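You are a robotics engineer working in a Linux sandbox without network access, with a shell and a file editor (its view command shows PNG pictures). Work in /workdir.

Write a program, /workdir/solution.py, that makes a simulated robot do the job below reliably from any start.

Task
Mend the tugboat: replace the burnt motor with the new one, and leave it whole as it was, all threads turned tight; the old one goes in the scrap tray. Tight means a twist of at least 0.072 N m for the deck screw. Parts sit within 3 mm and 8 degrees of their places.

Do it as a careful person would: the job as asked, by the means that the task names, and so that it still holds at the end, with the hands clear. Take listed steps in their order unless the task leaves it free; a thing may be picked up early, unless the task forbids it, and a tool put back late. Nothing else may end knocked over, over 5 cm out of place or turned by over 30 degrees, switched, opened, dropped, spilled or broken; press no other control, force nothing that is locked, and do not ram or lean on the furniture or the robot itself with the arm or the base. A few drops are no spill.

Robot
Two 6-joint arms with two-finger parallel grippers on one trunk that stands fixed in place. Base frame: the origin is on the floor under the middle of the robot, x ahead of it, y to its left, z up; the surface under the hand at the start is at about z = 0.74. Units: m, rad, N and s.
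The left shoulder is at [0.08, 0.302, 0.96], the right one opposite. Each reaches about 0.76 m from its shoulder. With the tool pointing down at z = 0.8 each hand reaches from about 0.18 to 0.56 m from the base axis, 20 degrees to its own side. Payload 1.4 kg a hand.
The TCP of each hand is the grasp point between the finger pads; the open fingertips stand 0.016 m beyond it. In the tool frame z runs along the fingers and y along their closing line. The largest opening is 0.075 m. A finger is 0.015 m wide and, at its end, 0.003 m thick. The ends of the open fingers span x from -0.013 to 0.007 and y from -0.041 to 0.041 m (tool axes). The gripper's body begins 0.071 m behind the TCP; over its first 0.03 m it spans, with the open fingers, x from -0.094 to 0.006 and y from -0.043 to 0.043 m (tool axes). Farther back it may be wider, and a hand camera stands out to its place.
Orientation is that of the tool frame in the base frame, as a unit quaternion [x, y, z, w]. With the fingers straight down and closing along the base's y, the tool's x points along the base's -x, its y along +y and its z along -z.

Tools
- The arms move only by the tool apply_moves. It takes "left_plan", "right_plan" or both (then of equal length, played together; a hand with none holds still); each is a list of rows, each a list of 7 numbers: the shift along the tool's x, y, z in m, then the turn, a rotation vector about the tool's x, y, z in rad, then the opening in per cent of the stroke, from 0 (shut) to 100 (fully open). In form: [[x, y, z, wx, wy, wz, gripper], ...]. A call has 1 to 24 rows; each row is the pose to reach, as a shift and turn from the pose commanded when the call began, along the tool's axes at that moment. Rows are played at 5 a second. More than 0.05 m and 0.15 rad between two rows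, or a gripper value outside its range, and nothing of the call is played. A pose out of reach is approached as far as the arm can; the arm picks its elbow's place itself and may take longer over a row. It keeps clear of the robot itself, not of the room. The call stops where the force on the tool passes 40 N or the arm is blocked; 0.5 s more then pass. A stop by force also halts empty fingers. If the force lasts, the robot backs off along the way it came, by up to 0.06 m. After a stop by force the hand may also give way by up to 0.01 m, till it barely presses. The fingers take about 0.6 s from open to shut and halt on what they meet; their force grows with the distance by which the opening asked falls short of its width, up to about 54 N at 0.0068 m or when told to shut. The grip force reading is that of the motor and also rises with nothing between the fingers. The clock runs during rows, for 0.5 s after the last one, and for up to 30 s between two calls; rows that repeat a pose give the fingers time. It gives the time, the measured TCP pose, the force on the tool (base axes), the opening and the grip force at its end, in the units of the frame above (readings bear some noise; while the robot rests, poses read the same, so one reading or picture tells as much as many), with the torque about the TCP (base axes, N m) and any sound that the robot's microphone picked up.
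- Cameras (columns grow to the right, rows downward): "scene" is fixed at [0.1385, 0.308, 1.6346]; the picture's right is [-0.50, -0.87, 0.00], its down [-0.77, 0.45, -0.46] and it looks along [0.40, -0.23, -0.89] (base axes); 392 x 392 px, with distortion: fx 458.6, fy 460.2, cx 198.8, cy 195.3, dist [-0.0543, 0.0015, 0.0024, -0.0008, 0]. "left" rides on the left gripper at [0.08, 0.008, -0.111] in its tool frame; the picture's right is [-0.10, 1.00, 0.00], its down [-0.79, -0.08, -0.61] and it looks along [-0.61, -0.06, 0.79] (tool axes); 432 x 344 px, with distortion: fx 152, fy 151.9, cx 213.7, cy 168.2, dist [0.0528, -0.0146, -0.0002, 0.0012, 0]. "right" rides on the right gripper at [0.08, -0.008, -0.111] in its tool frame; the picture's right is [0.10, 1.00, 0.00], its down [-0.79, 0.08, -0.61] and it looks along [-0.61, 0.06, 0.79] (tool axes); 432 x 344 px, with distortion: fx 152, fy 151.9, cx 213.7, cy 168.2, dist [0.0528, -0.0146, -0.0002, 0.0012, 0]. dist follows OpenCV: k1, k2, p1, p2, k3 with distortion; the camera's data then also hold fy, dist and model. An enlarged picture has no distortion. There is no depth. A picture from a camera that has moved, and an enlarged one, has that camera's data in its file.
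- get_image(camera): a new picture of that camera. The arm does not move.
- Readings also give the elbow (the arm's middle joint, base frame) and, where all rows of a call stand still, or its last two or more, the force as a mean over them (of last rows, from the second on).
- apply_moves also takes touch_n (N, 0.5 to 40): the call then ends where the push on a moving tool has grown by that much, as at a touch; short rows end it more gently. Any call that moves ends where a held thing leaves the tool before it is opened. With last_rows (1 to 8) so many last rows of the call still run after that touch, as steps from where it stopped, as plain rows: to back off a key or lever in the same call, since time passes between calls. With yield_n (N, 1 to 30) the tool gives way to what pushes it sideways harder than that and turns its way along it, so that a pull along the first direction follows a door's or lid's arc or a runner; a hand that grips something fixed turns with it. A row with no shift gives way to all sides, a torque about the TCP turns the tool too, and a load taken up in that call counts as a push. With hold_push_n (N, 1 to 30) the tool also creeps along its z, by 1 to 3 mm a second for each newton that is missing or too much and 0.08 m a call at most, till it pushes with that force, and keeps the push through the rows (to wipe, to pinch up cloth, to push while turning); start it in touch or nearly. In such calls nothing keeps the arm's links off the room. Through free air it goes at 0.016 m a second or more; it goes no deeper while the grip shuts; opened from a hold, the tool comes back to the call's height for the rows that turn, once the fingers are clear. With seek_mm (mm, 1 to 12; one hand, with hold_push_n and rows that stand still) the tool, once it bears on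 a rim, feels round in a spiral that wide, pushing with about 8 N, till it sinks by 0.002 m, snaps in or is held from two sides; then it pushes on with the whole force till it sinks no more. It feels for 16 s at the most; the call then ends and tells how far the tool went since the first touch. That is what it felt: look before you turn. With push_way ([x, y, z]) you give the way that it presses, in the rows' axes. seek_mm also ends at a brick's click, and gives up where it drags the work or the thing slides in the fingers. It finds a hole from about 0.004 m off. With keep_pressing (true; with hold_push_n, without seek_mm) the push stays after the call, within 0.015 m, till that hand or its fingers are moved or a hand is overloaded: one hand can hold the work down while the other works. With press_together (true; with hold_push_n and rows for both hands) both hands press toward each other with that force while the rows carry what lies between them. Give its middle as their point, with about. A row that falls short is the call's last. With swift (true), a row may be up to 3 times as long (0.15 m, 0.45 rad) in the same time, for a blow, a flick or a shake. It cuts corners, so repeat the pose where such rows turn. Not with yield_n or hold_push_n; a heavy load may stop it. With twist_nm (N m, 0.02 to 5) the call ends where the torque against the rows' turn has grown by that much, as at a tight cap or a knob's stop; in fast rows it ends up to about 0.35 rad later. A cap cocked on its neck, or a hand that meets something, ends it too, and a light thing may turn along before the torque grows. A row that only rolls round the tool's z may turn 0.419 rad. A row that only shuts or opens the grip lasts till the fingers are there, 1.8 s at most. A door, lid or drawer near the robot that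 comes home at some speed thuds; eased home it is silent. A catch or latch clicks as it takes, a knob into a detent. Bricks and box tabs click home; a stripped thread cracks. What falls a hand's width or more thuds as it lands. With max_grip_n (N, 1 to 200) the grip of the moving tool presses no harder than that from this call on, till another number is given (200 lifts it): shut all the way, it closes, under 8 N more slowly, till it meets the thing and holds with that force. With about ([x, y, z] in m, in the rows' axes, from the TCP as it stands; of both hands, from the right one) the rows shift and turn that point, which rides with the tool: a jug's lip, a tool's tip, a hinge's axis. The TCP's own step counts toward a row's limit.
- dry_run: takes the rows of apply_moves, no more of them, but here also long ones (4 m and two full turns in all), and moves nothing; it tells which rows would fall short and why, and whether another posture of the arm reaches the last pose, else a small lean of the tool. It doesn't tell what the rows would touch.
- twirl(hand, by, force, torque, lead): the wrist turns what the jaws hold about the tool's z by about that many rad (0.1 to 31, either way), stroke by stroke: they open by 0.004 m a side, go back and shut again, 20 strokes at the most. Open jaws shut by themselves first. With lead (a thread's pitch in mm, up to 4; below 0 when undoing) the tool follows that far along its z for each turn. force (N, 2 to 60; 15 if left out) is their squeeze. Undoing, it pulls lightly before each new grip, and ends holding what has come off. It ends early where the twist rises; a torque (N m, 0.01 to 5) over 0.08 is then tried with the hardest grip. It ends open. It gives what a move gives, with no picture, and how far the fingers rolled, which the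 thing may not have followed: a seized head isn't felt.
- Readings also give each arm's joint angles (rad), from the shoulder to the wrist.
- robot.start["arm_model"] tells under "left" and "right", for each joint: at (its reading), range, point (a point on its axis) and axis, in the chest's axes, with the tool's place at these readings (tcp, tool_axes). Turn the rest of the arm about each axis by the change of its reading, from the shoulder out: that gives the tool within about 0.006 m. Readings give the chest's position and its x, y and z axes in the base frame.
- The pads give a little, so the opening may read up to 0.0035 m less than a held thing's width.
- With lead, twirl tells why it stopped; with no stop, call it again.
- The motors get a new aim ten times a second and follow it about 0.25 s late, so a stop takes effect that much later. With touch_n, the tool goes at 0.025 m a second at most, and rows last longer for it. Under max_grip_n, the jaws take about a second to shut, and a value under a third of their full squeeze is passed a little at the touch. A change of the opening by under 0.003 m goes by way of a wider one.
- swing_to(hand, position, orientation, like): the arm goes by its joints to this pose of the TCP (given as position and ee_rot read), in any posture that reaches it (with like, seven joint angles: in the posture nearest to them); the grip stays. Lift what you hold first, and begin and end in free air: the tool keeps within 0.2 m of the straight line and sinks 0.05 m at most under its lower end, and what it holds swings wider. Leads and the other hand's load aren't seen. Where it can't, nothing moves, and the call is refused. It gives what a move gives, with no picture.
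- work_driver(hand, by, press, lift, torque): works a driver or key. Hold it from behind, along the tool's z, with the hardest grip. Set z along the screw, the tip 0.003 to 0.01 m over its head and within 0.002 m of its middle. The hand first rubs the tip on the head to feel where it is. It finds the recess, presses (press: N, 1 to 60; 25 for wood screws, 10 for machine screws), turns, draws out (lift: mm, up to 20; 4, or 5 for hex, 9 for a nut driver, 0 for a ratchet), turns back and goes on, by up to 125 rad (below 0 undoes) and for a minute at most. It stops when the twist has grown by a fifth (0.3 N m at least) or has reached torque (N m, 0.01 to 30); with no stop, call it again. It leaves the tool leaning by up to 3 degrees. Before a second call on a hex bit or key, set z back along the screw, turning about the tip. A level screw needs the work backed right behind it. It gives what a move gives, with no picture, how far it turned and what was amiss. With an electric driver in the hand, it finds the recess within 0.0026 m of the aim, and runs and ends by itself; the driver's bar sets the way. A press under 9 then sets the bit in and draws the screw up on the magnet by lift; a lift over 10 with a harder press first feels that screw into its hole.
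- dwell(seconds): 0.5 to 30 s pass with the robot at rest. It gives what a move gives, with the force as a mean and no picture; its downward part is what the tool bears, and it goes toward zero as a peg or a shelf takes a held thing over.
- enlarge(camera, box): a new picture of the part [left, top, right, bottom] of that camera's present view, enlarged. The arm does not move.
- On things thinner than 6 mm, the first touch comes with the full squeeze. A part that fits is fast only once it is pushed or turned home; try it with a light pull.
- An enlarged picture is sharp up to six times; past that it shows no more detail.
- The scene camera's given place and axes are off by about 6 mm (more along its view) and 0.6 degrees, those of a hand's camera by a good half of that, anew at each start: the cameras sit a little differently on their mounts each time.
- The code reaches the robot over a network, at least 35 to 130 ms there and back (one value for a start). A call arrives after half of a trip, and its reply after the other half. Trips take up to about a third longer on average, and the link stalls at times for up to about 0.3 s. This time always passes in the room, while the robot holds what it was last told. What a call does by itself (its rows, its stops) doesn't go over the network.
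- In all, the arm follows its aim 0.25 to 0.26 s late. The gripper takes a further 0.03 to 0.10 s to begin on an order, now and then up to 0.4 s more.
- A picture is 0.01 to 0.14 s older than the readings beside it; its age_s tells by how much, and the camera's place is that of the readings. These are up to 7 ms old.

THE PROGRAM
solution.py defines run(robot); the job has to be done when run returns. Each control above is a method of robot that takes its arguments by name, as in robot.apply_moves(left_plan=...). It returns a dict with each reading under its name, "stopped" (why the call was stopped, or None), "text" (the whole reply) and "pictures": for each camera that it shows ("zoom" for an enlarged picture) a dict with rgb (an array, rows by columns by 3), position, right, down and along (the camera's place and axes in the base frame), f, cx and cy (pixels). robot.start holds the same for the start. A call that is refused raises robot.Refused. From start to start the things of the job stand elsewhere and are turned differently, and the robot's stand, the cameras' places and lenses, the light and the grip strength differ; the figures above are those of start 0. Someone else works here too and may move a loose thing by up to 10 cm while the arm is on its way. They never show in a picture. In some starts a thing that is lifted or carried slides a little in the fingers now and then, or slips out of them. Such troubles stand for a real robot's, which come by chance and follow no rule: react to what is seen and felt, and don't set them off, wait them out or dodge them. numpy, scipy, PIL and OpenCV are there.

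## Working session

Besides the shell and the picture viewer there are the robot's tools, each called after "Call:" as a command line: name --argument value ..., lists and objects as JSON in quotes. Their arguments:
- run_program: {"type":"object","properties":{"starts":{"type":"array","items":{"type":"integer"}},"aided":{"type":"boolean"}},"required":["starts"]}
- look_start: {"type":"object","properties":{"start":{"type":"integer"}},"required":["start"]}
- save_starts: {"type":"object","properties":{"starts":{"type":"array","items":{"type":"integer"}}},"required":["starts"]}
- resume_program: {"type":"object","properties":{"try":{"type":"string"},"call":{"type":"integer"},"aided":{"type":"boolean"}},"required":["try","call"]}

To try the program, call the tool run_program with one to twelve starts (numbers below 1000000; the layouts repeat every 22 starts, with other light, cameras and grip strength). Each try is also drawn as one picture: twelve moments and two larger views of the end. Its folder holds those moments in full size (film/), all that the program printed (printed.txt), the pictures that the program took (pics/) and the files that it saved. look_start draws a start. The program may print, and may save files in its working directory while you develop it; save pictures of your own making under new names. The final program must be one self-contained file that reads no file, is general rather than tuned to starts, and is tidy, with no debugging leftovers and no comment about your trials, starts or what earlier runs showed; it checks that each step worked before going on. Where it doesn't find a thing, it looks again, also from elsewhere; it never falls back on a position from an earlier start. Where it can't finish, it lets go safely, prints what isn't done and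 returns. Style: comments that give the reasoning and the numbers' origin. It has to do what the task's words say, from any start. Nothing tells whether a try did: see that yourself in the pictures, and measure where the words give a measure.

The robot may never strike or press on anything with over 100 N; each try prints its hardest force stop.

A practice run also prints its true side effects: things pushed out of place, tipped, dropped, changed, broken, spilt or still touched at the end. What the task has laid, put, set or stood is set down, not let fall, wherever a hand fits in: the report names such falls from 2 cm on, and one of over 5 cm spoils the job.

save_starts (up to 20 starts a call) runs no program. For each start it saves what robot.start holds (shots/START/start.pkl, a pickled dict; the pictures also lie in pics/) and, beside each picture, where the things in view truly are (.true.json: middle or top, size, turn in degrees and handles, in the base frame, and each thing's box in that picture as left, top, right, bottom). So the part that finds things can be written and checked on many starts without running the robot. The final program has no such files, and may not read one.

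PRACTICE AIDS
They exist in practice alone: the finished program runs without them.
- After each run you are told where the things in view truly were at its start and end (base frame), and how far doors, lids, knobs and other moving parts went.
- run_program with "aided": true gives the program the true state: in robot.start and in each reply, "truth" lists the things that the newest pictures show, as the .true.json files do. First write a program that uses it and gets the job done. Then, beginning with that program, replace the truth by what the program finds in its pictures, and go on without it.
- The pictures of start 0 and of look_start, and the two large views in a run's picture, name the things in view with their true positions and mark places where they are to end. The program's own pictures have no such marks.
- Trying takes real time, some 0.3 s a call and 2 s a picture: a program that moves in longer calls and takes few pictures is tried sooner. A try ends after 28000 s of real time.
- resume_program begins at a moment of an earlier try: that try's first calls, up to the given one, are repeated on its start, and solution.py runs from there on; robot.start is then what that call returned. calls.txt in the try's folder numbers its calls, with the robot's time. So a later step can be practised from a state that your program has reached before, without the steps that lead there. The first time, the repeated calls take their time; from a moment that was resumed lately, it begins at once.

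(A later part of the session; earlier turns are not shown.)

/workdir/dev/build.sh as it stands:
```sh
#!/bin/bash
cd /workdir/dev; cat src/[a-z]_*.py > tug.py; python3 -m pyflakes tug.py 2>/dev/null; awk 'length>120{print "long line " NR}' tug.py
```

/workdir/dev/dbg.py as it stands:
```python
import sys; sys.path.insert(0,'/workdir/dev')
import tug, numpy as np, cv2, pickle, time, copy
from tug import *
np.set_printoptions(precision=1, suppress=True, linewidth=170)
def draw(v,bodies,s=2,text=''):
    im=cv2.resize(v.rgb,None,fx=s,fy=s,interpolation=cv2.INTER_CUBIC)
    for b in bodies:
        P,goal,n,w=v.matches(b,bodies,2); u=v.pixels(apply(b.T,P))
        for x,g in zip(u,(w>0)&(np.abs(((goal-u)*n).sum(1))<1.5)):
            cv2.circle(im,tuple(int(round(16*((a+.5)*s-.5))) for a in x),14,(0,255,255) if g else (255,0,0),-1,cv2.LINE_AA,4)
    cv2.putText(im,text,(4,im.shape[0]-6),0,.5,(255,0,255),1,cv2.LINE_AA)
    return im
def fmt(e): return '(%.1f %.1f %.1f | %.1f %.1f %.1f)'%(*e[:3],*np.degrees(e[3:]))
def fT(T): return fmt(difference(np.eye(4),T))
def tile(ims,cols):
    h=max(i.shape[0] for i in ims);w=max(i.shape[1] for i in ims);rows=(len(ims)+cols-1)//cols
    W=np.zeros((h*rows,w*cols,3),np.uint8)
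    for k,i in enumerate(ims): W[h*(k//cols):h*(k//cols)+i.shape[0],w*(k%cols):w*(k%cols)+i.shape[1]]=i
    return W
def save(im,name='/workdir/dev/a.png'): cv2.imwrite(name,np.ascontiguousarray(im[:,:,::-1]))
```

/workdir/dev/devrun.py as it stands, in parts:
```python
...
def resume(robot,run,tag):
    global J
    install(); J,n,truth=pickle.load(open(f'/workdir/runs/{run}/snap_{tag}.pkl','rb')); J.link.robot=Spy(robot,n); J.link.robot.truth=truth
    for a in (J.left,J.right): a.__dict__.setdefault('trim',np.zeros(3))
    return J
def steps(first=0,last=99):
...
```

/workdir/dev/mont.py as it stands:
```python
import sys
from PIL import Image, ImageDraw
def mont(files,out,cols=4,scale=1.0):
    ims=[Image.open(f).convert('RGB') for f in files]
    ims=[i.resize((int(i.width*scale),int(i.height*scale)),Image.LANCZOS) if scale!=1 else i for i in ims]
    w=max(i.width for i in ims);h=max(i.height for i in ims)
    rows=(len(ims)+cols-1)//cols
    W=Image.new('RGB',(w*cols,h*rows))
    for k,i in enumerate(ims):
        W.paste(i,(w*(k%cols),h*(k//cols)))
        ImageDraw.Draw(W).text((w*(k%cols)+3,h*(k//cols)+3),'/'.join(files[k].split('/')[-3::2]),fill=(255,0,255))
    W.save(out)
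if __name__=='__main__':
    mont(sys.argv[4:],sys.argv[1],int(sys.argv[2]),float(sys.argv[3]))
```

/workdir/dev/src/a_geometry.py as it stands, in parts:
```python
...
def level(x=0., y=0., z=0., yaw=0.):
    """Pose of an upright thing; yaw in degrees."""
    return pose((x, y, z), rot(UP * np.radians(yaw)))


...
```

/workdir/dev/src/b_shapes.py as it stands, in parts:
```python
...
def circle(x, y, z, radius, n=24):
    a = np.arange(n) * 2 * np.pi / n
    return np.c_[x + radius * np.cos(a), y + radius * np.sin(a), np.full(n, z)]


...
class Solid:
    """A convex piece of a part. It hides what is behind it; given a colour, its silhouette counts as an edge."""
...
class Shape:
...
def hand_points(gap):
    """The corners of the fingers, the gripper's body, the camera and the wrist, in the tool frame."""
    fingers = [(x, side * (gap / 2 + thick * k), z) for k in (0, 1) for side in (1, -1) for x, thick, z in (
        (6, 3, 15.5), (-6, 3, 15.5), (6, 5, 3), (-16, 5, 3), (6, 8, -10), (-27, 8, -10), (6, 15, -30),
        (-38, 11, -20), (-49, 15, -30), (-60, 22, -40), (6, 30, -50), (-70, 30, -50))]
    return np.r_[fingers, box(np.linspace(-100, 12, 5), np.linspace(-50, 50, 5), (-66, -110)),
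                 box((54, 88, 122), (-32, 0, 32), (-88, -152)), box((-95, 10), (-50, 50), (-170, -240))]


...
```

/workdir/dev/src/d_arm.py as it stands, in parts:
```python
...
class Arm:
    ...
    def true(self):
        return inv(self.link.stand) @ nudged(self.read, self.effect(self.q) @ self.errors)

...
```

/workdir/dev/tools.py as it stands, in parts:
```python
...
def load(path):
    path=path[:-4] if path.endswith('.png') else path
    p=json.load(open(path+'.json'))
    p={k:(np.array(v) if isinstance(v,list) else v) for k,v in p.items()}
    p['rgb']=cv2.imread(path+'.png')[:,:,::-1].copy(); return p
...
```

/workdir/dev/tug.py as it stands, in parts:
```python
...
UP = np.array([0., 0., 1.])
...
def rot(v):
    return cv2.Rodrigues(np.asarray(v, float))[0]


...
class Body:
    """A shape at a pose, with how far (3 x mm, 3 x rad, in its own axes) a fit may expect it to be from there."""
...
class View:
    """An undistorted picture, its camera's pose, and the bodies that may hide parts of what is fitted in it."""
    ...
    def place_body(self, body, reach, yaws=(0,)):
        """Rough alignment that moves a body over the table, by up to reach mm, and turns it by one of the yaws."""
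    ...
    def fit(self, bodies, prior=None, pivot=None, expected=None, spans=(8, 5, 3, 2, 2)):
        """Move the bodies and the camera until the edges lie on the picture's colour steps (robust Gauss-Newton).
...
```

```bash
cd /workdir; sed -i 's/box((54, 88, 122), (-32, 0, 32), (-88, -152))/box((60, 80, 100), (-24, 0, 24), (-102, -135))/' dev/src/b_shapes.py; dev/build.sh
cat > solution.py <<'E'
import sys; sys.path.insert(0,'/workdir/dev')
import devrun as D
from dbg import *
def run(robot):
    J=D.resume(robot,'031_start6',5)
    for a in (J.left,J.right): a.grip=None
    D.steps(6,9)
E
cat dev/plan_test.py dev/offline.py
```

```text
from dbg import *
from offline import *
import traceback
from multiprocessing import Pool
def one(S):
    f=Kin(S); J=Job(f); stub(J,f); t=time.time(); out=f'{S}: '
    J.undo=J.tighten=lambda s: J.stroke_range(s)
    J.notes=[]
    ld=J.lay_down
    def lay(arm,T,*a,**k): J.notes.append(f'{arm.name[0]}:{arm.load[0][:5]}({T[0,3]:.0f},{T[1,3]:.0f},{heading(T):.0f})'); return ld(arm,T,*a,**k)
    J.lay_down=lay
    pu=J.pick_up
    def pick(name,arm,grip): J.notes.append(f'{arm.name[0]}^{name[:5]}{GRIPS[name].index(grip)}'); return pu(name,arm,grip)
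    J.pick_up=pick
    try:
        for text,g in J.steps(): g()
    except Exception as e: out+=f'FAIL at {text}: {e!r} '+(traceback.format_exc() if not isinstance(e,Failed) else '')
    return out+' '.join(str(n if isinstance(n,str) else [int(x) for x in n]) for n in J.notes)+f' rows {f.rows} {time.time()-t:.0f}s'
if __name__=='__main__':
    for r in Pool(2).imap(one,[int(a) for a in sys.argv[1:]] or range(22)): print(r)
"""fake robot from a saved start: enlarge is emulated by resampling the start picture"""
import sys,pickle,json; sys.path.insert(0,'/workdir/dev')
import numpy as np, cv2
class Fake:
    def __init__(s,n):
        s.start=pickle.load(open(f'/workdir/shots/{n}/start.pkl','rb')); s.truth={}; s.n=0
        for c in ('scene','left','right'):
            for t in json.load(open(f'/workdir/shots/{n}/pics/000_{c}.true.json'))['things']:
                if 'centre' in t: s.truth[t['name']]=t
    def enlarge(s,camera,box):
        s.n+=1
        p=s.start['pictures'][camera]; h,w=p['rgb'].shape[:2]; k=w/(box[2]-box[0])
        K=np.array([[p['f'],0,p['cx']],[0,p['fy'],p['cy']],[0,0,1]]); N=np.array([[p['f']*k,0,(p['cx']-box[0])*k],[0,p['f']*k,(p['cy']-box[1])*k],[0,0,1]])
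        m=cv2.initUndistortRectifyMap(K,p['dist'],None,N,(w,h),cv2.CV_32FC1)
        return {'pictures':{'zoom':dict(rgb=cv2.remap(p['rgb'],*m,cv2.INTER_CUBIC),f=N[0,0],cx=N[0,2],cy=N[1,2])}}

import tug
from tug import *
class Kin(Fake):
    """perfect arms, no physics"""
    class Refused(Exception): pass
    def __init__(s,n):
        super().__init__(n); s.r=dict(s.start); s.rows=0; s.log=[]
        s.chain={a:Chain(s.start['arm_model'][a],pose((0,0,960))) for a in('left','right')}
    def apply_moves(s,left_plan=None,right_plan=None,**k):
        r=dict(s.r,text='',stopped=None)
        for a,plan in(('left',left_plan),('right',right_plan)):
            if plan is None: continue
            assert 1<=len(plan)<=24; s.rows+=len(plan)+3
            T0=pose(1000*np.array(r[a+'_position']),Rotation.from_quat(r[a+'_ee_rot']).as_matrix()); q=np.array(r[a+'_joint angles'])[Chain.USED]; P=T0
            for row in plan:
                T=T0@pose(1000*np.array(row[:3]),rot(row[3:6])); m=miss(P,T); P=T
                assert m[0]<58 and m[1]<11,m
                q2=s.chain[a].solve(T,q)
                if q2 is None: r['text']='out of reach'; print('OUT OF REACH'); break
                q=q2
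            r[a+'_position']=T[:3,3]/1000; r[a+'_ee_rot']=Rotation.from_matrix(T[:3,:3]).as_quat(); r[a+'_joint angles']=np.insert(q,2,0); r[a+'_finger_gap']=row[6]*.00075
        s.r=r; return r
def stub(J,f):
    """replace the vision by the truth"""
    b=1000*np.array(f.truth['tugboat hull']['centre'][:2])
    def place(n,z):
        t=f.truth[n]; return level(*(1000*np.array(t['centre'][:2])-b),z,t['yaw']-90)
    def find_stand():
        old=J.link.stand; J.link.stand=level(*b,740); J.hull=np.eye(4)
        for a in(J.left,J.right): a.aim=inv(J.link.stand)@old@a.aim
    def survey():
        c=J.chart; c.seen[:]=True; c.bare[:]=True
        c.bare&=~c.cover(apply(place('cross screwdriver',0),box((-17,17),(-102,102),(0,))),5)
        c.bare&=~c.cover(box((75,145),(159,249),(0,)),3)
        c.bare&=~c.cover(box((max(190,place('new motor',0)[0,3]+35),400),(-230,230),(0,)))
    def find(n):
        if n=='new motor' and n not in J.loose: J.loose[n]=place(n,7.5)@level(0,-6,0)
        if n=='scrap tray': J.loose[n]=place(n,0)@level(yaw=90)
    J.find_stand,J.survey,J.find=find_stand,survey,find
    J.look=lambda *a,**k:True
    J.locate=lambda *a,**k:True
    J.check_load=lambda *a,**k:True
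    J.chart.add=lambda *a:None
    for a in(J.left,J.right):
        a.calibrate=lambda:None; a.shoot=lambda *a,**k:None
    def close_on(arm,name,grip,where):
        arm.jaws(grip.width); arm.load,arm.grip=(name,inv(arm.true)@where),grip; return True
    J.close_on=close_on
    J.offset=lambda *a:(0,0)
    for a in(J.left,J.right): a.press=lambda *a,**k:'pop click'
```

Call:
resume_program --try "031_start6" --call 300 --aided true

```text
start 6: the program ran to its end; ended at 735 s after 65 calls; force stops 0; side effects: none; picture: runs/035_start6/film.png
truly, at the start (base frame, m): tugboat hull middle [0.565, 0.176, 0.775], turned -90.0 degrees; new motor middle [0.481, 0.088, 0.748], turned -73.0 degrees; boat deck middle [0.565, 0.176, 0.805], turned -90.0 degrees; wheelhouse middle [0.565, 0.154, 0.808], turned -90.0 degrees; scrap tray top [0.555, -0.072, 0.744], turned -87.0 degrees; cross screwdriver middle [0.423, -0.049, 0.755], turned -110.0 degrees; scrap tray middle [0.555, -0.072, 0.752], turned -87.0 degrees
truly, at the end (base frame, m): tugboat hull middle [0.564, 0.175, 0.775], turned -89.0 degrees; new motor middle [0.481, 0.088, 0.748], turned -73.0 degrees; boat deck middle [0.494, 0.373, 0.761], turned -91.0 degrees; blue cell middle [0.581, 0.157, 0.769], turned -89.0 degrees; motor clip middle [0.446, 0.135, 0.749], turned -90.0 degrees; deck screw middle [0.503, 0.443, 0.746], turned 32.0 degrees; deck screw middle [0.488, 0.337, 0.745], turned 29.0 degrees; wheelhouse middle [0.469, 0.22, 0.756], turned -90.0 degrees; burnt motor middle [0.55, -0.07, 0.752], turned 129.0 degrees; scrap tray top [0.555, -0.072, 0.744], turned -87.0 degrees; scrap tray middle [0.555, -0.072, 0.752], turned -87.0 degrees; cross screwdriver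 middle [0.423, -0.049, 0.755], turned -110.0 degrees; tugboat leaflet middle [0.853, 0.229, 0.873], turned -96.0 degrees
SNAP 6 at call 365 pics 34 clock 735.0
FAIL Failed('neither hand can take the new motor where it lies')
SNAP fail at call 365 pics 34 clock 735.0
```

```bash
cd /workdir; cat runs/035_start6/log.txt; ls runs/035_start6
```

```text
===== 6 put the burnt motor in the scrap tray
#300 take_off burnt motor
#300 .travel left (-0.0 31.7 93.0 | 127.9 -126.6 0.2) 32
      v1 56/78 136/174 cam (0.8 -0.0 0.8 | -0.0 -0.2 0.2) body (-0.4 -0.3 0.0 | -0.1 -0.1 0.3)
      v2 47/70 128/170 cam (-0.1 -0.4 -0.1 | 0.0 0.0 0.0) body (-0.5 -0.1 -0.0 | -0.1 -0.1 0.3)
   #305 move left tip [-1.2 30.9 55.5] off (-0.5 -1.1 -1.0 | -0.1 0.0 -0.2) F [ 1.2 -0.4  1.5] M [0.1, 0.06, 0.05] gap 32.3 ff 0.0
   #306 move left tip [-0.4 32.7 52.5] off (0.3 0.7 1.0 | -0.1 0.0 -0.1) F [-3.7 -0.3  2.1] M [0.07, 0.1, 0.05] gap 32.3 ff 0.1
   #307 move left tip [-1.7 30.5 26.2] off (-1.0 -1.4 -1.3 | -0.2 -0.0 -0.2) F [-1.6  0.5  2.5] M [0.09, 0.05, 0.01] gap 32.3 ff 0.0
   #308 jaws left tip [-0.8 30.  26.4] off (-0.2 -1.9 -1.1 | -0.2 -0.2 -0.2) F [1.5 0.4 3. ] M [0.09, 0.08, -0.03] gap 19.1 ff 20.7
#309 .check_load left
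      v3 43/72 cam (0.0 0.0 -0.0 | -0.0 -0.0 -0.0) body (0.9 -0.3 12.0 | 127.9 -126.3 -0.8)
   load (-0.3 0.8 12.0 | -127.9 126.3 0.8)
   T@309 tugboat hull [-1. -1. 35.] yaw -89.0 tilt 0 [ 8. 63.]
   T@309 burnt motor [-2. 32. 69.] yaw 90.0 tilt 0 [61. 76.]
      v4 57/78 67/84 cam (-0.4 -0.2 -0.6 | 0.1 0.1 -0.1) body (-0.5 -0.0 -0.0 | -0.1 -0.1 0.5)
#311 scrap
#311 .fetch burnt motor
#311 ..park left [(<tug.Arm object at 0x7f3abcf62f90>, <tug.Grip object at 0x7f3abc09b4d0>), (<tug.Arm object at 0x7f3abcf62f90>, <tug.Grip object at 0x7f3abc09b550>), (<tug.Arm object at 0x7f3abcf62f90>, <tug.Grip object at 0x7f3abc09b6d0>), (<tug.Arm object at 0x7f3abcf62f90>, <tug.Grip object at 0x7f3abc09b750>), (<tug.Arm object at 0x7f3abcfdf750>, <tug.Grip object at 0x7f3abc09aad0>), (<tug.Arm object at 0x7f3abcfdf750>, <tug.Grip object at 0x7f3abc09ab50>), (<tug.Arm object at 0x7f3abcfdf750>, <tug.Grip object at 0x7f3abc09acd0>), (<tug.Arm object at 0x7f3abcfdf750>, <tug.Grip object at 0x7f3abc09ad50>), (<tug.Arm object at 0x7f3abcfdf750>, <tug.Grip object at 0x7f3abc09b150>), (<tug.Arm object at 0x7f3abcfdf750>, <tug.Grip object at 0x7f3abc09b1d0>), (<tug.Arm object at 0x7f3abcfdf750>, <tug.Grip object at 0x7f3abc09b350>), (<tug.Arm object at 0x7f3abcfdf750>, <tug.Grip object at 0x7f3abc09af50>), (<tug.Arm object at 0x7f3abcfdf750>, <tug.Grip object at 0x7f3abc09b4d0>), (<tug.Arm object at 0x7f3abcfdf750>, <tug.Grip object at 0x7f3abc09b550>), (<tug.Arm object at 0x7f3abcfdf750>, <tug.Grip object at 0x7f3abc09b6d0>), (<tug.Arm object at 0x7f3abcfdf750>, <tug.Grip object at 0x7f3abc09b750>)]
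#311 ...travel left (-174.3 36.8 54.5 | -127.9 126.3 0.8)
#312 ...check_load left False
   load (-0.3 0.8 12.0 | -127.9 126.3 0.8)
   T@311 tugboat hull [-1. -1. 35.] yaw -89.0 tilt 0 [ 8. 63.]
   T@311 burnt motor [-175.   37.   46.] yaw 91.0 tilt 1 [38. 54.]
      v5 72/77 63/64 cam (0.8 -0.4 -0.1 | -0.2 -0.1 0.1) body (0.5 -0.6 -0.0 | -0.1 -0.1 0.3)
   #315 move left tip [-174.8   36.3   38.6] off (-0.5 -0.6 -0.4 | -0.0 0.1 0.6) F [-2.3  0.6 -0.4] M [-0.08, -0.07, 0.0] gap 19.1 ff 20.1
#315 ...lay_down left (-174.0 36.0 7.5 | 0.0 0.0 0.0)
   #317 press(5, 5) left tip [-175.5   38.2    2.8] off (-1.1 1.2 -0.6 | 0.2 0.3 0.2) F [-3.1 -0.8  1.4] M [-0.07, 0.0, 0.03] gap 19.1 ff 21.3
#317 ....check_load left False
   load (-0.3 0.8 12.0 | -127.9 126.3 0.8)
   T@316 tugboat hull [-1. -1. 35.] yaw -89.0 tilt 0 [ 8. 63.]
   T@316 burnt motor [-177.   38.   10.] yaw 90.0 tilt 1 [ 2. 18.]
   #318 jaws left tip [-175.8   38.     2.7] off (-1.4 1.0 -0.7 | 0.3 0.4 0.0) F [-2.6 -0.2  1.9] M [-0.06, 0.0, 0.04] gap 32.0 ff 0.1
#319 ..pick_up burnt motor left <tug.Grip object at 0x7f3abc09b550>
#319 ...travel left (-175.2 49.0 68.9 | 110.2 110.6 -29.5) 32
      v6 72/84 80/89 cam (-0.2 -0.6 0.2 | -0.2 -0.1 -0.2) body (1.0 -0.5 -0.0 | -0.1 -0.0 0.4)
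      v7 59/72 cam (0.0 0.0 0.0 | -0.0 0.0 -0.0) body (-176.6 30.0 5.5 | 0.5 -0.0 -0.1)
   #324 move left tip [-177.5   34.1   39.4] off (-0.8 0.2 -0.2 | -0.2 0.4 0.1) F [-3.1  0.8  2.2] M [-0.07, 0.06, -0.05] gap 32.0 ff 0.0
   #325 move left tip [-176.2   33.8   28.8] off (0.4 -0.2 -0.7 | -0.1 0.2 0.3) F [0.3 1.6 4. ] M [-0.08, 0.08, -0.06] gap 32.0 ff 0.0
      v8 60/72 cam (-0.0 0.0 0.0 | -0.0 0.0 -0.0) body (-176.6 29.1 5.2 | 0.7 -0.1 0.2)
   #327 move left tip [-177.2   32.5   18. ] off (-0.5 -0.5 0.6 | -0.3 0.2 -0.1) F [-0.6  1.1  3.2] M [-0.09, 0.07, -0.07] gap 32.0 ff 0.1
   #328 move left tip [-177.6   33.     4. ] off (-0.9 -0.0 0.7 | -0.2 0.4 -0.2) F [2.  0.7 5.8] M [0.02, -0.04, 0.0] gap 32.0 ff 0.2
   #329 jaws left tip [-176.6   32.7    4.1] off (-0.0 -0.3 0.8 | -0.3 0.1 -0.0) F [-0.9  1.2  3.7] M [-0.02, 0.0, -0.02] gap 18.8 ff 23.0
#330 ...check_load left
      v9 36/53 cam (0.0 0.0 0.0 | -0.0 0.0 -0.0) body (-4.2 -0.4 15.9 | -110.3 -110.2 30.1)
   load (0.5 11.6 11.6 | 110.3 110.2 -30.1)
   T@330 tugboat hull [-1. -1. 35.] yaw -89.0 tilt 0 [ 8. 63.]
   T@330 burnt motor [-176.   40.   43.] yaw 91.0 tilt 0 [35. 50.]
#331 .travel left (-22.3 -238.4 63.1 | 64.1 137.3 -17.6)
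#333 .check_load left False
   load (0.5 11.6 11.6 | 110.3 110.2 -30.1)
   T@332 tugboat hull [-1. -1. 35.] yaw -89.0 tilt 0 [ 8. 63.]
   T@332 burnt motor [ -24. -241.   51.] yaw 130.0 tilt 0 [44. 59.]
      v10 6/15 0/0 cam (-0.1 0.6 -0.6 | 0.1 0.0 -0.1) body (1.0 -0.5 -0.0 | -0.1 -0.0 0.4)
      v11 9/16 0/0 cam (-1.2 0.3 -2.1 | 0.1 0.3 -0.0) body (1.0 -0.5 -0.0 | -0.1 -0.0 0.4)
      v12 51/94 cam (0.0 -0.0 -0.0 | 0.0 0.0 -0.0) body (-12.3 -249.0 2.8 | 0.8 -0.6 -85.4)
#335 .find scrap tray
      v13 18/89 cam (0.0 -0.0 0.0 | -0.0 -0.0 0.0) body (-11.2 -269.3 -0.0 | -0.0 -0.0 93.8)
      v14 42/68 cam (-0.0 0.0 -0.0 | 0.0 0.0 -0.0) body (-268.1 -402.8 0.0 | 0.0 -0.0 89.9)
#339 .fetch burnt motor
#339 .travel left (-267.6 -391.2 63.1 | 110.3 110.2 -30.1)
#340 .check_load left False
   load (0.5 11.6 11.6 | 110.3 110.2 -30.1)
   T@339 tugboat hull [-1. -1. 35.] yaw -89.0 tilt 0 [ 8. 63.]
   T@339 burnt motor [-268. -390.   45.] yaw 90.0 tilt 1 [37. 53.]
      v15 0/0 0/0 cam (0.0 0.0 0.0 | 0.0 -0.0 -0.0) body (1.0 -0.5 -0.0 | -0.1 -0.0 0.4)
      v16 0/0 0/0 cam (0.0 0.0 0.0 | 0.0 -0.0 -0.0) body (1.0 -0.5 -0.0 | -0.1 -0.0 0.4)
      v17 28/105 cam (0.0 -0.0 0.0 | -0.0 -0.0 0.0) body (-274.8 -387.7 -0.1 | -0.0 0.0 90.7)
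#342 .find scrap tray
      v18 74/106 cam (0.0 -0.0 -0.0 | 0.0 -0.0 0.0) body (-14.5 -247.4 0.0 | -0.2 -0.0 -88.1)
#345 .fetch burnt motor
#345 .travel left (-21.6 -238.2 63.1 | 64.1 137.3 -17.6)
#346 .check_load left False
   load (0.5 11.6 11.6 | 110.3 110.2 -30.1)
   T@345 tugboat hull [-1. -1. 35.] yaw -89.0 tilt 0 [ 8. 63.]
   T@345 burnt motor [ -18. -237.   51.] yaw 130.0 tilt 0 [44. 59.]
      v19 1/15 0/0 cam (0.8 -0.3 1.5 | -0.1 -0.2 -0.0) body (1.0 -0.5 -0.0 | -0.1 -0.0 0.4)
      v20 9/22 0/0 cam (-1.0 1.9 -3.4 | 0.3 0.4 0.1) body (1.0 -0.5 -0.0 | -0.1 -0.0 0.4)
      v21 40/92 cam (0.0 -0.0 0.0 | 0.0 -0.0 -0.0) body (-2.6 -258.2 -0.2 | -0.2 -0.0 -86.9)
#348 .find scrap tray
      v22 26/87 cam (-0.0 0.0 0.0 | -0.0 -0.0 0.0) body (2.0 -273.1 -0.0 | 0.1 0.0 -80.4)
      v23 43/68 cam (-0.0 0.0 -0.0 | 0.0 0.0 -0.0) body (-268.1 -402.8 0.0 | 0.0 0.0 90.0)
#352 .fetch burnt motor
#352 .travel left (-267.6 -391.2 63.1 | 110.3 110.2 -30.1)
#353 .check_load left False
   load (0.5 11.6 11.6 | 110.3 110.2 -30.1)
   T@352 tugboat hull [-1. -1. 35.] yaw -89.0 tilt 0 [ 8. 63.]
   T@352 burnt motor [-268. -388.   43.] yaw 90.0 tilt 1 [35. 51.]
      v24 0/0 0/0 cam (0.0 -0.0 -0.0 | 0.0 -0.0 -0.0) body (1.0 -0.5 -0.0 | -0.1 -0.0 0.4)
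      v25 0/0 0/0 cam (0.0 -0.0 -0.0 | 0.0 -0.0 -0.0) body (1.0 -0.5 -0.0 | -0.1 -0.0 0.4)
      v26 30/101 cam (0.0 0.0 -0.0 | 0.0 -0.0 0.0) body (-275.4 -393.4 0.4 | -0.0 -0.1 90.6)
#355 .find scrap tray
      v27 73/106 cam (0.0 -0.0 -0.0 | 0.0 -0.0 0.0) body (-14.4 -247.4 0.0 | -0.2 -0.0 -88.0)
#358 .fetch burnt motor
#358 .travel left (-21.5 -238.2 63.1 | 64.1 137.3 -17.6)
#359 .check_load left False
   load (0.5 11.6 11.6 | 110.3 110.2 -30.1)
   T@358 tugboat hull [-1. -1. 35.] yaw -89.0 tilt 0 [ 8. 63.]
   T@358 burnt motor [ -19. -238.   49.] yaw 130.0 tilt 0 [41. 57.]
      v28 4/16 0/0 cam (-1.1 -0.3 -1.4 | 0.1 0.2 -0.0) body (1.0 -0.5 -0.0 | -0.1 -0.0 0.4)
      v29 8/22 0/0 cam (-1.1 1.3 -2.8 | 0.2 0.4 0.1) body (1.0 -0.5 -0.0 | -0.1 -0.0 0.4)
      v30 60/92 cam (0.0 0.0 -0.0 | 0.0 0.0 0.0) body (-12.9 -252.5 2.1 | 0.9 -0.8 -86.6)
#361 .lay_down left (-12.9 -252.5 13.6 | 0.0 0.0 40.0)
   #363 press(5, 5) left tip [ -14.1 -249.9   11.6] off (0.8 -0.5 -0.6 | -0.2 -0.4 0.1) F [-1.2  0.5  4.8] M [0.09, 0.03, -0.02] gap 18.8 ff 22.3
#363 ..check_load left False
   load (0.5 11.6 11.6 | 110.3 110.2 -30.1)
   T@362 tugboat hull [-1. -1. 35.] yaw -89.0 tilt 0 [ 8. 63.]
   T@362 burnt motor [ -18. -244.   12.] yaw 130.0 tilt 1 [ 4. 19.]
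   #364 jaws left tip [ -11.8 -252.3   15.8] off (3.0 -2.8 3.5 | -0.6 -1.0 0.1) F [-13.1   9.2   1. ] M [-0.07, -0.06, 0.02] gap 31.7 ff 0.0
SNAP 6 at call 365 pics 34 clock 735.0
   T@364 tugboat hull [-1. -1. 35.] yaw -89.0 tilt 0 [ 8. 63.]
   T@364 boat deck [-71. 197.  21.] yaw -91.0 tilt 0 [ 0. 42.]
   T@364 new motor [-84. -88.   8.] yaw -73.0 tilt 0 [ 0. 15.]
   T@364 scrap tray [ -10. -248.   12.] yaw -87.0 tilt 0 [ 0. 25.]
   T@364 wheelhouse [-96.  44.  16.] yaw -90.0 tilt 0 [ 0. 33.]
   T@364 deck screw [-77. 161.   5.] yaw 29.0 tilt 0 [ 0. 11.]
   T@364 deck screw [-62. 267.   6.] yaw 32.0 tilt 0 [ 0. 11.]
   T@364 burnt motor [ -15. -246.   12.] yaw 129.0 tilt 0 [ 4. 19.]
   T@364 motor clip [-119.  -41.    9.] yaw -90.0 tilt 0 [ 0. 18.]
===== 7 put the new motor in
#365 fetch new motor
Traceback (most recent call last):
  File "/workdir/dev/devrun.py", line 80, in steps
    print('=====',k,text); f(); snapshot(k)
                           ~^^
  File "/workdir/dev/tug.py", line 1399, in <lambda>
    ('put the new motor in', lambda: self.install('new motor', 10, 8)),
                                     ~~~~~~~~~~~~^^^^^^^^^^^^^^^^^^^^
  File "/workdir/dev/tug.py", line 1385, in install
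    self.fetch(name, lambda: self.home_ways(name))
    ~~~~~~~~~~^^^^^^^^^^^^^^^^^^^^^^^^^^^^^^^^^^^^
  File "/workdir/dev/devrun.py", line 44, in g
    try: return f(s,*a,**k)
                ~^^^^^^^^^^
  File "/workdir/dev/tug.py", line 1219, in fetch
    raise Failed(f'neither hand can take the {name} where it lies')
tug.Failed: neither hand can take the new motor where it lies
FAIL Failed('neither hand can take the new motor where it lies')
SNAP fail at call 365 pics 34 clock 735.0
calls.txt
chart.png
film
film.png
log.txt
pics
printed.txt
snap_6.pkl
snap_fail.pkl
solution.py
times.pkl
v001.jpg
v001.pkl
v002.jpg
v002.pkl
v003.jpg
v003.pkl
v004.jpg
v004.pkl
v005.jpg
v005.pkl
v006.jpg
v006.pkl
v007.jpg
v007.pkl
v008.jpg
v008.pkl
v009.jpg
v009.pkl
v010.jpg
v010.pkl
v011.jpg
v011.pkl
v012.jpg
v012.pkl
v013.jpg
v013.pkl
v014.jpg
v014.pkl
v015.jpg
v015.pkl
v016.jpg
v016.pkl
v017.jpg
v017.pkl
v018.jpg
v018.pkl
v019.jpg
v019.pkl
v020.jpg
v020.pkl
v021.jpg
v021.pkl
v022.jpg
v022.pkl
v023.jpg
v023.pkl
v024.jpg
v024.pkl
v025.jpg
v025.pkl
v026.jpg
v026.pkl
v027.jpg
v027.pkl
v028.jpg
v028.pkl
v029.jpg
v029.pkl
v030.jpg
v030.pkl
```

View /workdir/runs/035_start6/film.png

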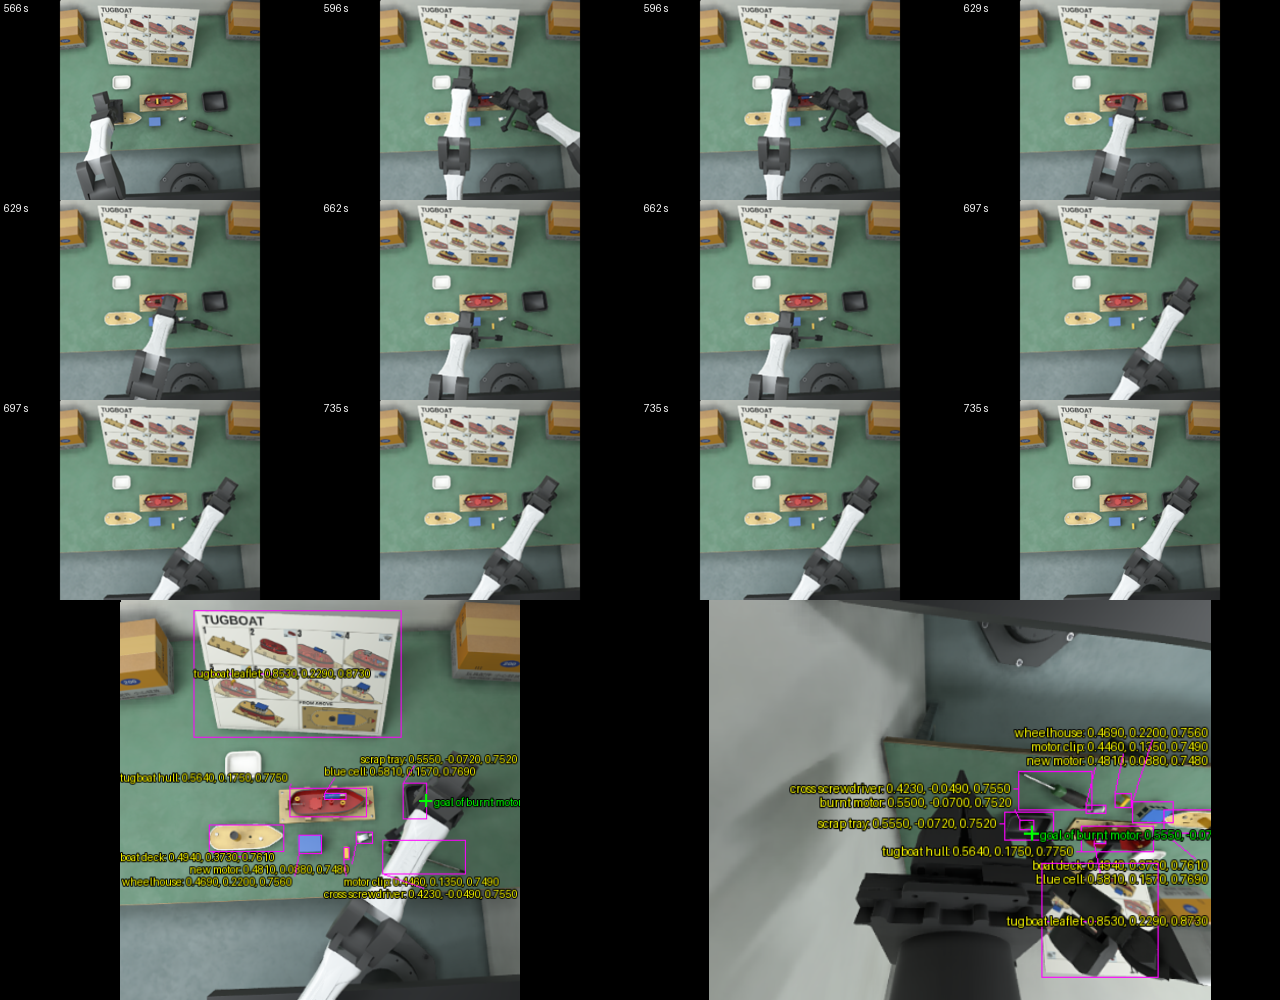

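View /workdir/runs/035_start6/chart.png

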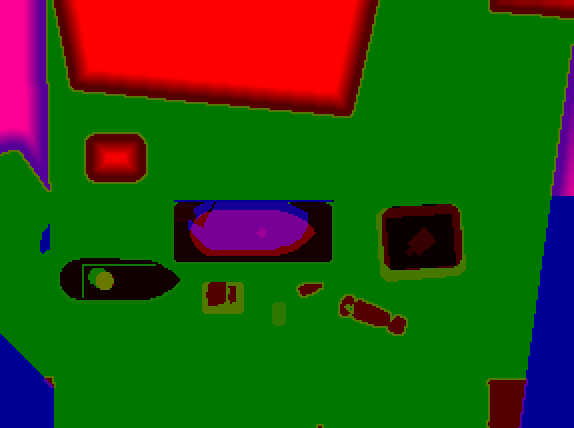

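```bash
cd /workdir/runs/035_start6; python3 ../../dev/mont.py ../../dev/a.png 3 0.66 v003.jpg v007.jpg v009.jpg v010.jpg v012.jpg v014.jpg v018.jpg v021.jpg v030.jpg; cat calls.txt | tail -70 | cut -c1-150
```

```text
296 624.8 s apply_moves
297 625.6 s apply_moves
298 627.2 s apply_moves
299 628.7 s apply_moves
300 630.1 s apply_moves
301 632.2 s apply_moves
302 632.3 s enlarge
303 634.6 s apply_moves
304 634.7 s enlarge
305 636.6 s apply_moves
306 637.8 s apply_moves
307 639.6 s apply_moves
308 641.6 s apply_moves
309 644.3 s apply_moves
310 644.4 s enlarge
311 644.5 s enlarge
312 653.0 s apply_moves
313 653.1 s enlarge
314 653.7 s enlarge
315 655.2 s apply_moves
316 657.6 s apply_moves
317 658.5 s apply_moves
318 659.7 s apply_moves
319 661.9 s apply_moves
320 672.4 s apply_moves
321 677.4 s apply_moves
322 677.5 s enlarge
323 678.0 s enlarge
324 679.7 s apply_moves
325 681.4 s apply_moves
326 681.5 s enlarge
327 683.6 s apply_moves
328 685.4 s apply_moves
329 687.4 s apply_moves
330 689.9 s apply_moves
331 690.0 s enlarge
332 695.9 s apply_moves
333 696.7 s apply_moves
334 696.8 s enlarge
335 697.2 s enlarge
336 697.6 s enlarge
337 698.0 s enlarge
338 698.4 s enlarge
339 699.2 s enlarge
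340 704.7 s apply_moves
341 704.9 s enlarge
342 705.1 s enlarge
343 705.4 s enlarge
344 705.6 s enlarge
345 706.4 s enlarge
346 711.9 s apply_moves
347 712.0 s enlarge
348 712.5 s enlarge
349 712.8 s enlarge
350 713.1 s enlarge
351 713.5 s enlarge
352 714.2 s enlarge
353 719.6 s apply_moves
354 719.8 s enlarge
355 720.0 s enlarge
356 720.4 s enlarge
357 720.6 s enlarge
358 721.2 s enlarge
359 726.6 s apply_moves
360 726.7 s enlarge
361 727.1 s enlarge
362 730.0 s apply_moves
363 730.8 s apply_moves
364 732.8 s apply_moves
365 735.0 s apply_moves
```

View /workdir/dev/a.png

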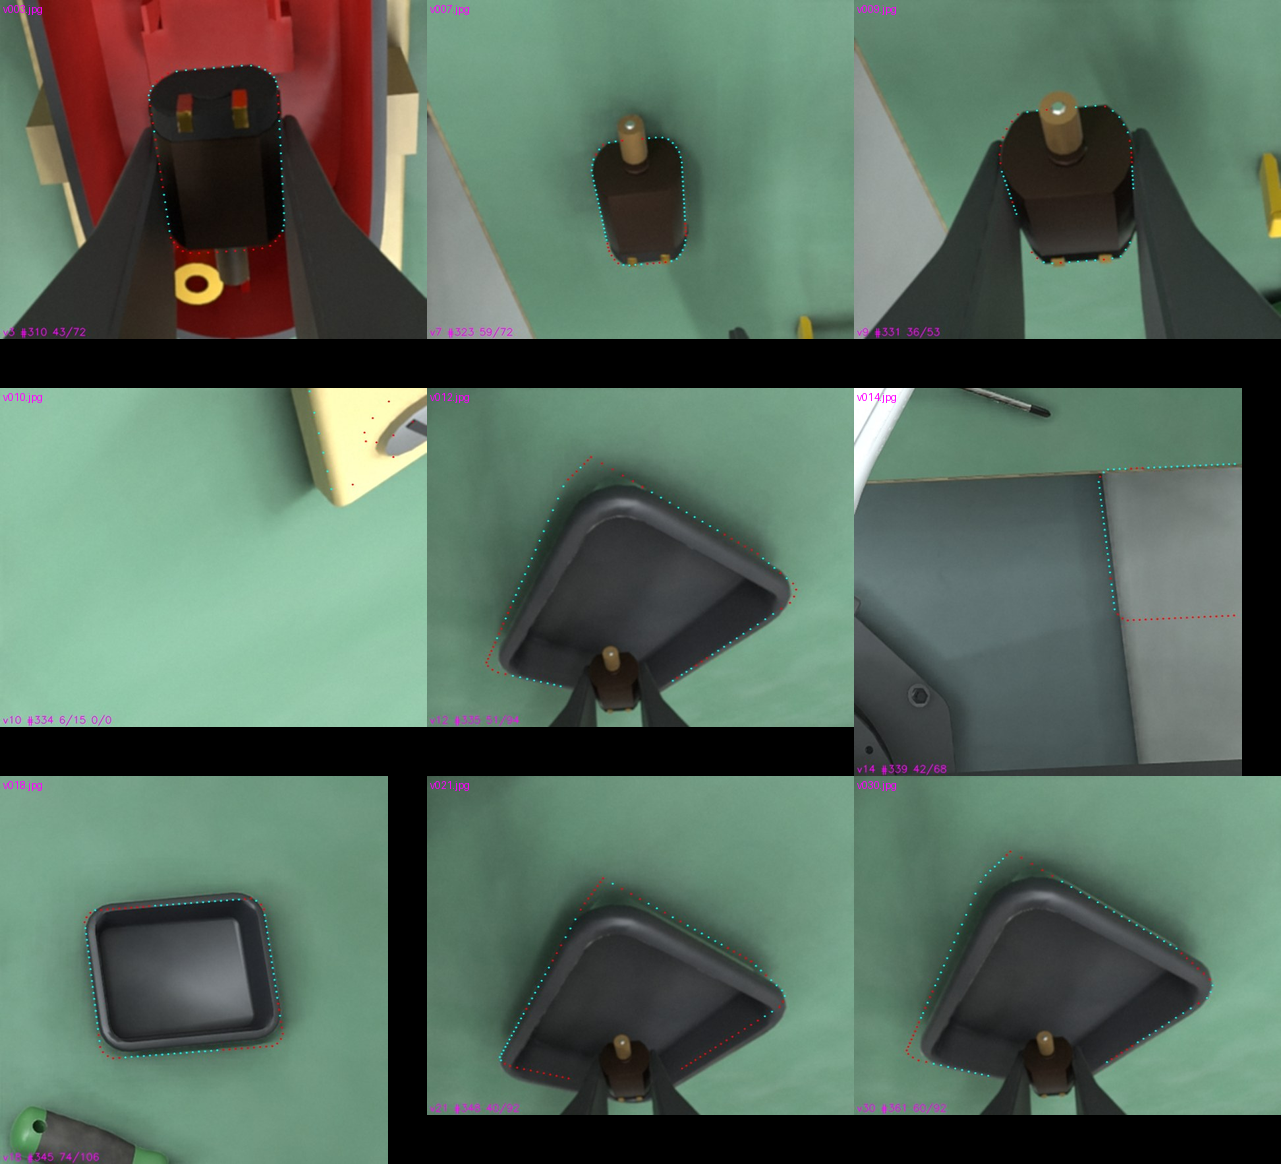

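```bash
cd /workdir; python3 - <<'E'
import json,glob
for s in sorted(glob.glob('shots/*'),key=lambda s:int(s.split('/')[1])):
    T=json.load(open(s+'/pics/000_scene.true.json'))['things']
    print(s,[(t['name'],t.get('size'),t.get('yaw')) for t in T if 'scrap' in t['name'] or 'motor' in t['name']])
E
python3 dev/mont.py dev/a.png 6 0.55 $(for i in $(seq 0 21); do echo shots/$i/pics/000_scene.png; done)
```

```text
shots/0 [('new motor', [0.037, 0.02, 0.015], 62.0), ('scrap tray', [0.096, 0.076], -88.0), ('scrap tray', [0.12, 0.1, 0.025], -88.0)]
shots/1 [('new motor', [0.037, 0.02, 0.015], 5.0), ('scrap tray', [0.096, 0.076], 73.0), ('scrap tray', [0.12, 0.1, 0.025], 73.0)]
shots/2 [('new motor', [0.037, 0.02, 0.015], -60.0), ('scrap tray', [0.096, 0.076], -10.0), ('scrap tray', [0.12, 0.1, 0.025], -10.0)]
shots/3 [('new motor', [0.037, 0.02, 0.015], 83.0), ('scrap tray', [0.096, 0.076], 42.0), ('scrap tray', [0.12, 0.1, 0.025], 42.0)]
shots/4 [('new motor', [0.037, 0.02, 0.015], -75.0), ('scrap tray', [0.096, 0.076], -87.0), ('scrap tray', [0.12, 0.1, 0.025], -87.0)]
shots/5 [('new motor', [0.037, 0.02, 0.015], -106.0), ('scrap tray', [0.096, 0.076], 136.0), ('scrap tray', [0.12, 0.1, 0.025], 136.0)]
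shots/6 [('new motor', [0.037, 0.02, 0.015], -73.0), ('scrap tray', [0.096, 0.076], -87.0), ('scrap tray', [0.12, 0.1, 0.025], -87.0)]
shots/7 [('new motor', [0.037, 0.02, 0.015], 171.0), ('scrap tray', [0.096, 0.076], -64.0), ('scrap tray', [0.12, 0.1, 0.025], -64.0)]
shots/8 [('new motor', [0.037, 0.02, 0.015], -5.0), ('scrap tray', [0.096, 0.076], 157.0), ('scrap tray', [0.12, 0.1, 0.025], 157.0)]
shots/9 [('new motor', [0.037, 0.02, 0.015], -148.0), ('scrap tray', [0.096, 0.076], -135.0), ('scrap tray', [0.12, 0.1, 0.025], -135.0)]
shots/10 [('new motor', [0.037, 0.02, 0.015], -95.0), ('scrap tray', [0.096, 0.076], 87.0), ('scrap tray', [0.12, 0.1, 0.025], 87.0)]
shots/11 [('new motor', [0.037, 0.02, 0.015], 120.0), ('scrap tray', [0.096, 0.076], 81.0), ('scrap tray', [0.12, 0.1, 0.025], 81.0)]
shots/12 [('new motor', [0.037, 0.02, 0.015], -153.0), ('scrap tray', [0.096, 0.076], -141.0), ('scrap tray', [0.12, 0.1, 0.025], -141.0)]
shots/13 [('new motor', [0.037, 0.02, 0.015], -120.0), ('scrap tray', [0.096, 0.076], 168.0), ('scrap tray', [0.12, 0.1, 0.025], 168.0)]
shots/14 [('new motor', [0.037, 0.02, 0.015], 140.0), ('scrap tray', [0.096, 0.076], -81.0), ('scrap tray', [0.12, 0.1, 0.025], -81.0)]
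shots/15 [('new motor', [0.037, 0.02, 0.015], -75.0), ('scrap tray', [0.096, 0.076], -107.0), ('scrap tray', [0.12, 0.1, 0.025], -107.0)]
shots/16 [('new motor', [0.037, 0.02, 0.015], 18.0), ('scrap tray', [0.096, 0.076], 24.0), ('scrap tray', [0.12, 0.1, 0.025], 24.0)]
shots/17 [('new motor', [0.037, 0.02, 0.015], -7.0), ('scrap tray', [0.096, 0.076], -60.0), ('scrap tray', [0.12, 0.1, 0.025], -60.0)]
shots/18 [('new motor', [0.037, 0.02, 0.015], 143.0), ('scrap tray', [0.096, 0.076], -55.0), ('scrap tray', [0.12, 0.1, 0.025], -55.0)]
shots/19 [('new motor', [0.037, 0.02, 0.015], 91.0), ('scrap tray', [0.096, 0.076], -88.0), ('scrap tray', [0.12, 0.1, 0.025], -88.0)]
shots/20 [('new motor', [0.037, 0.02, 0.015], -162.0), ('scrap tray', [0.096, 0.076], -124.0), ('scrap tray', [0.12, 0.1, 0.025], -124.0)]
shots/21 [('new motor', [0.037, 0.02, 0.015], 59.0), ('scrap tray', [0.096, 0.076], -116.0), ('scrap tray', [0.12, 0.1, 0.025], -116.0)]
```

View /workdir/dev/a.png

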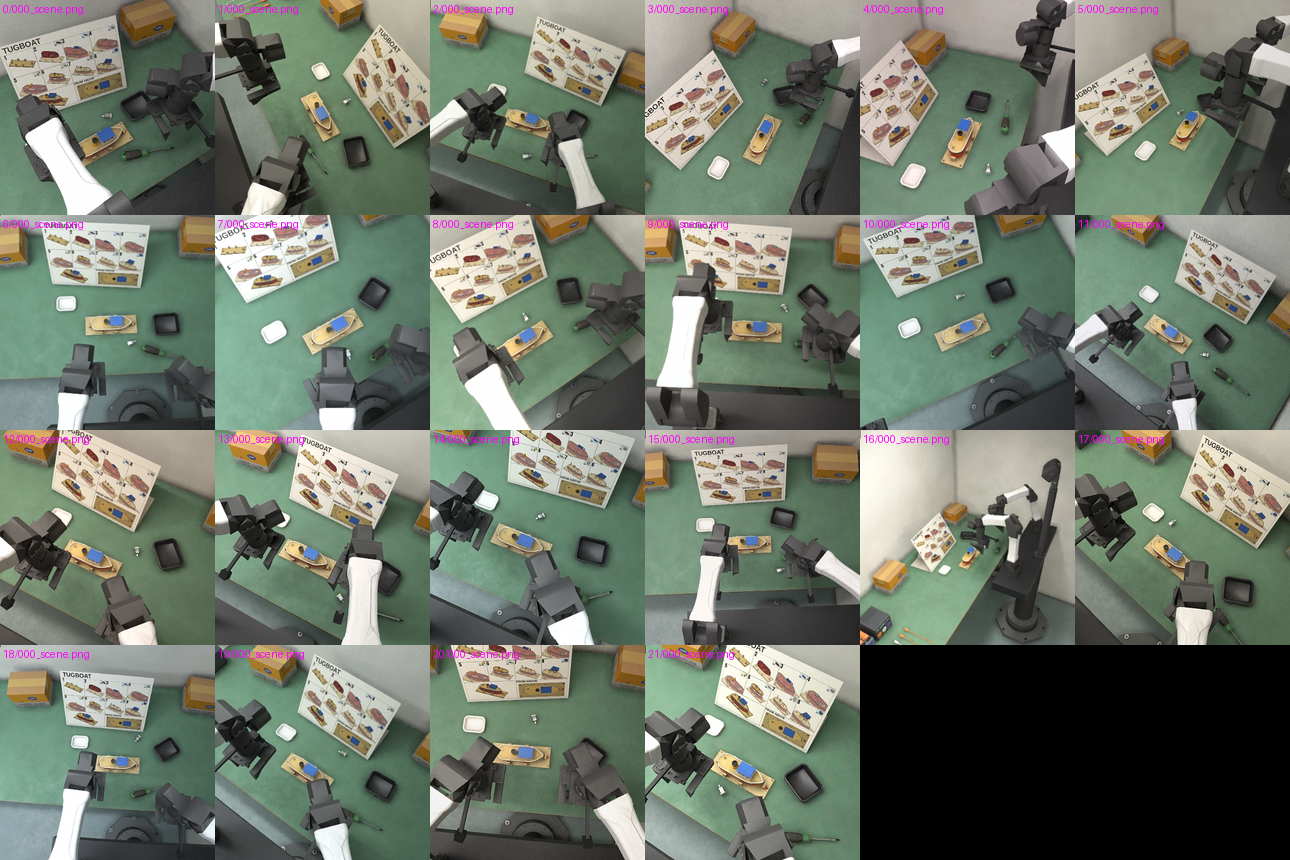

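```bash
cd /workdir/dev; cat > t.py <<'E'
from dbg import *
def rounded(hx,hy,r,z):
    c=circle(0,0,z,r,20)@rot(UP*np.pi/20).T
    return c+np.sign(c)*[hx-r,hy-r,0]
def load(run,k):
    rgb,f,c,cam,Ts=pickle.load(open(f'/workdir/runs/{run}/v{k:03d}.pkl','rb'))
    return View(dict(rgb=rgb,f=f,cx=c[0],cy=c[1]),cam),Ts
ims=[]
for P in ((60,50,18,21,4),(60,50,18,18,5)):
  hx,hy,r,z,t=P
  sh=Shape(solids=[Solid(np.r_[rounded(hx,hy,r,z),rounded(hx-1.2,hy-1.2,r-1.2,z+.7*t),rounded(hx-t,hy-t,r-t,z+t),rounded(50,40,10,0)],(.6,-1.2,.3),4)])
  for k in (12,21,18):
    v,Ts=load('035_start6',k)
    b=Body(sh,level(-10,-248,0,-87),(8,8,.7,.01,.01,.2))
    v.place_body(b,16,range(-8,9,4)); v.fit([b],spans=(6,4,3,2)); print(P,k,b.matched,b.seen,fT(b.T)); ims.append(draw(v,[b],1.2))
save(tile(ims,3))
E
python3 t.py
```

```text
(60, 50, 18, 21, 4) 12 36 110 (-0.3 -258.4 -0.1 | 0.1 0.1 -86.1)
(60, 50, 18, 21, 4) 21 15 111 (7.6 -265.8 0.0 | -0.0 0.0 -87.1)
(60, 50, 18, 21, 4) 18 57 102 (-8.7 -249.4 0.0 | 0.0 0.0 -87.1)
(60, 50, 18, 18, 5) 12 60 109 (2.5 -261.0 0.3 | -0.2 -0.2 -86.5)
(60, 50, 18, 18, 5) 21 20 109 (8.9 -270.0 0.0 | -0.0 -0.0 -86.9)
(60, 50, 18, 18, 5) 18 51 103 (-7.9 -248.2 0.0 | -0.0 -0.0 -87.2)
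```

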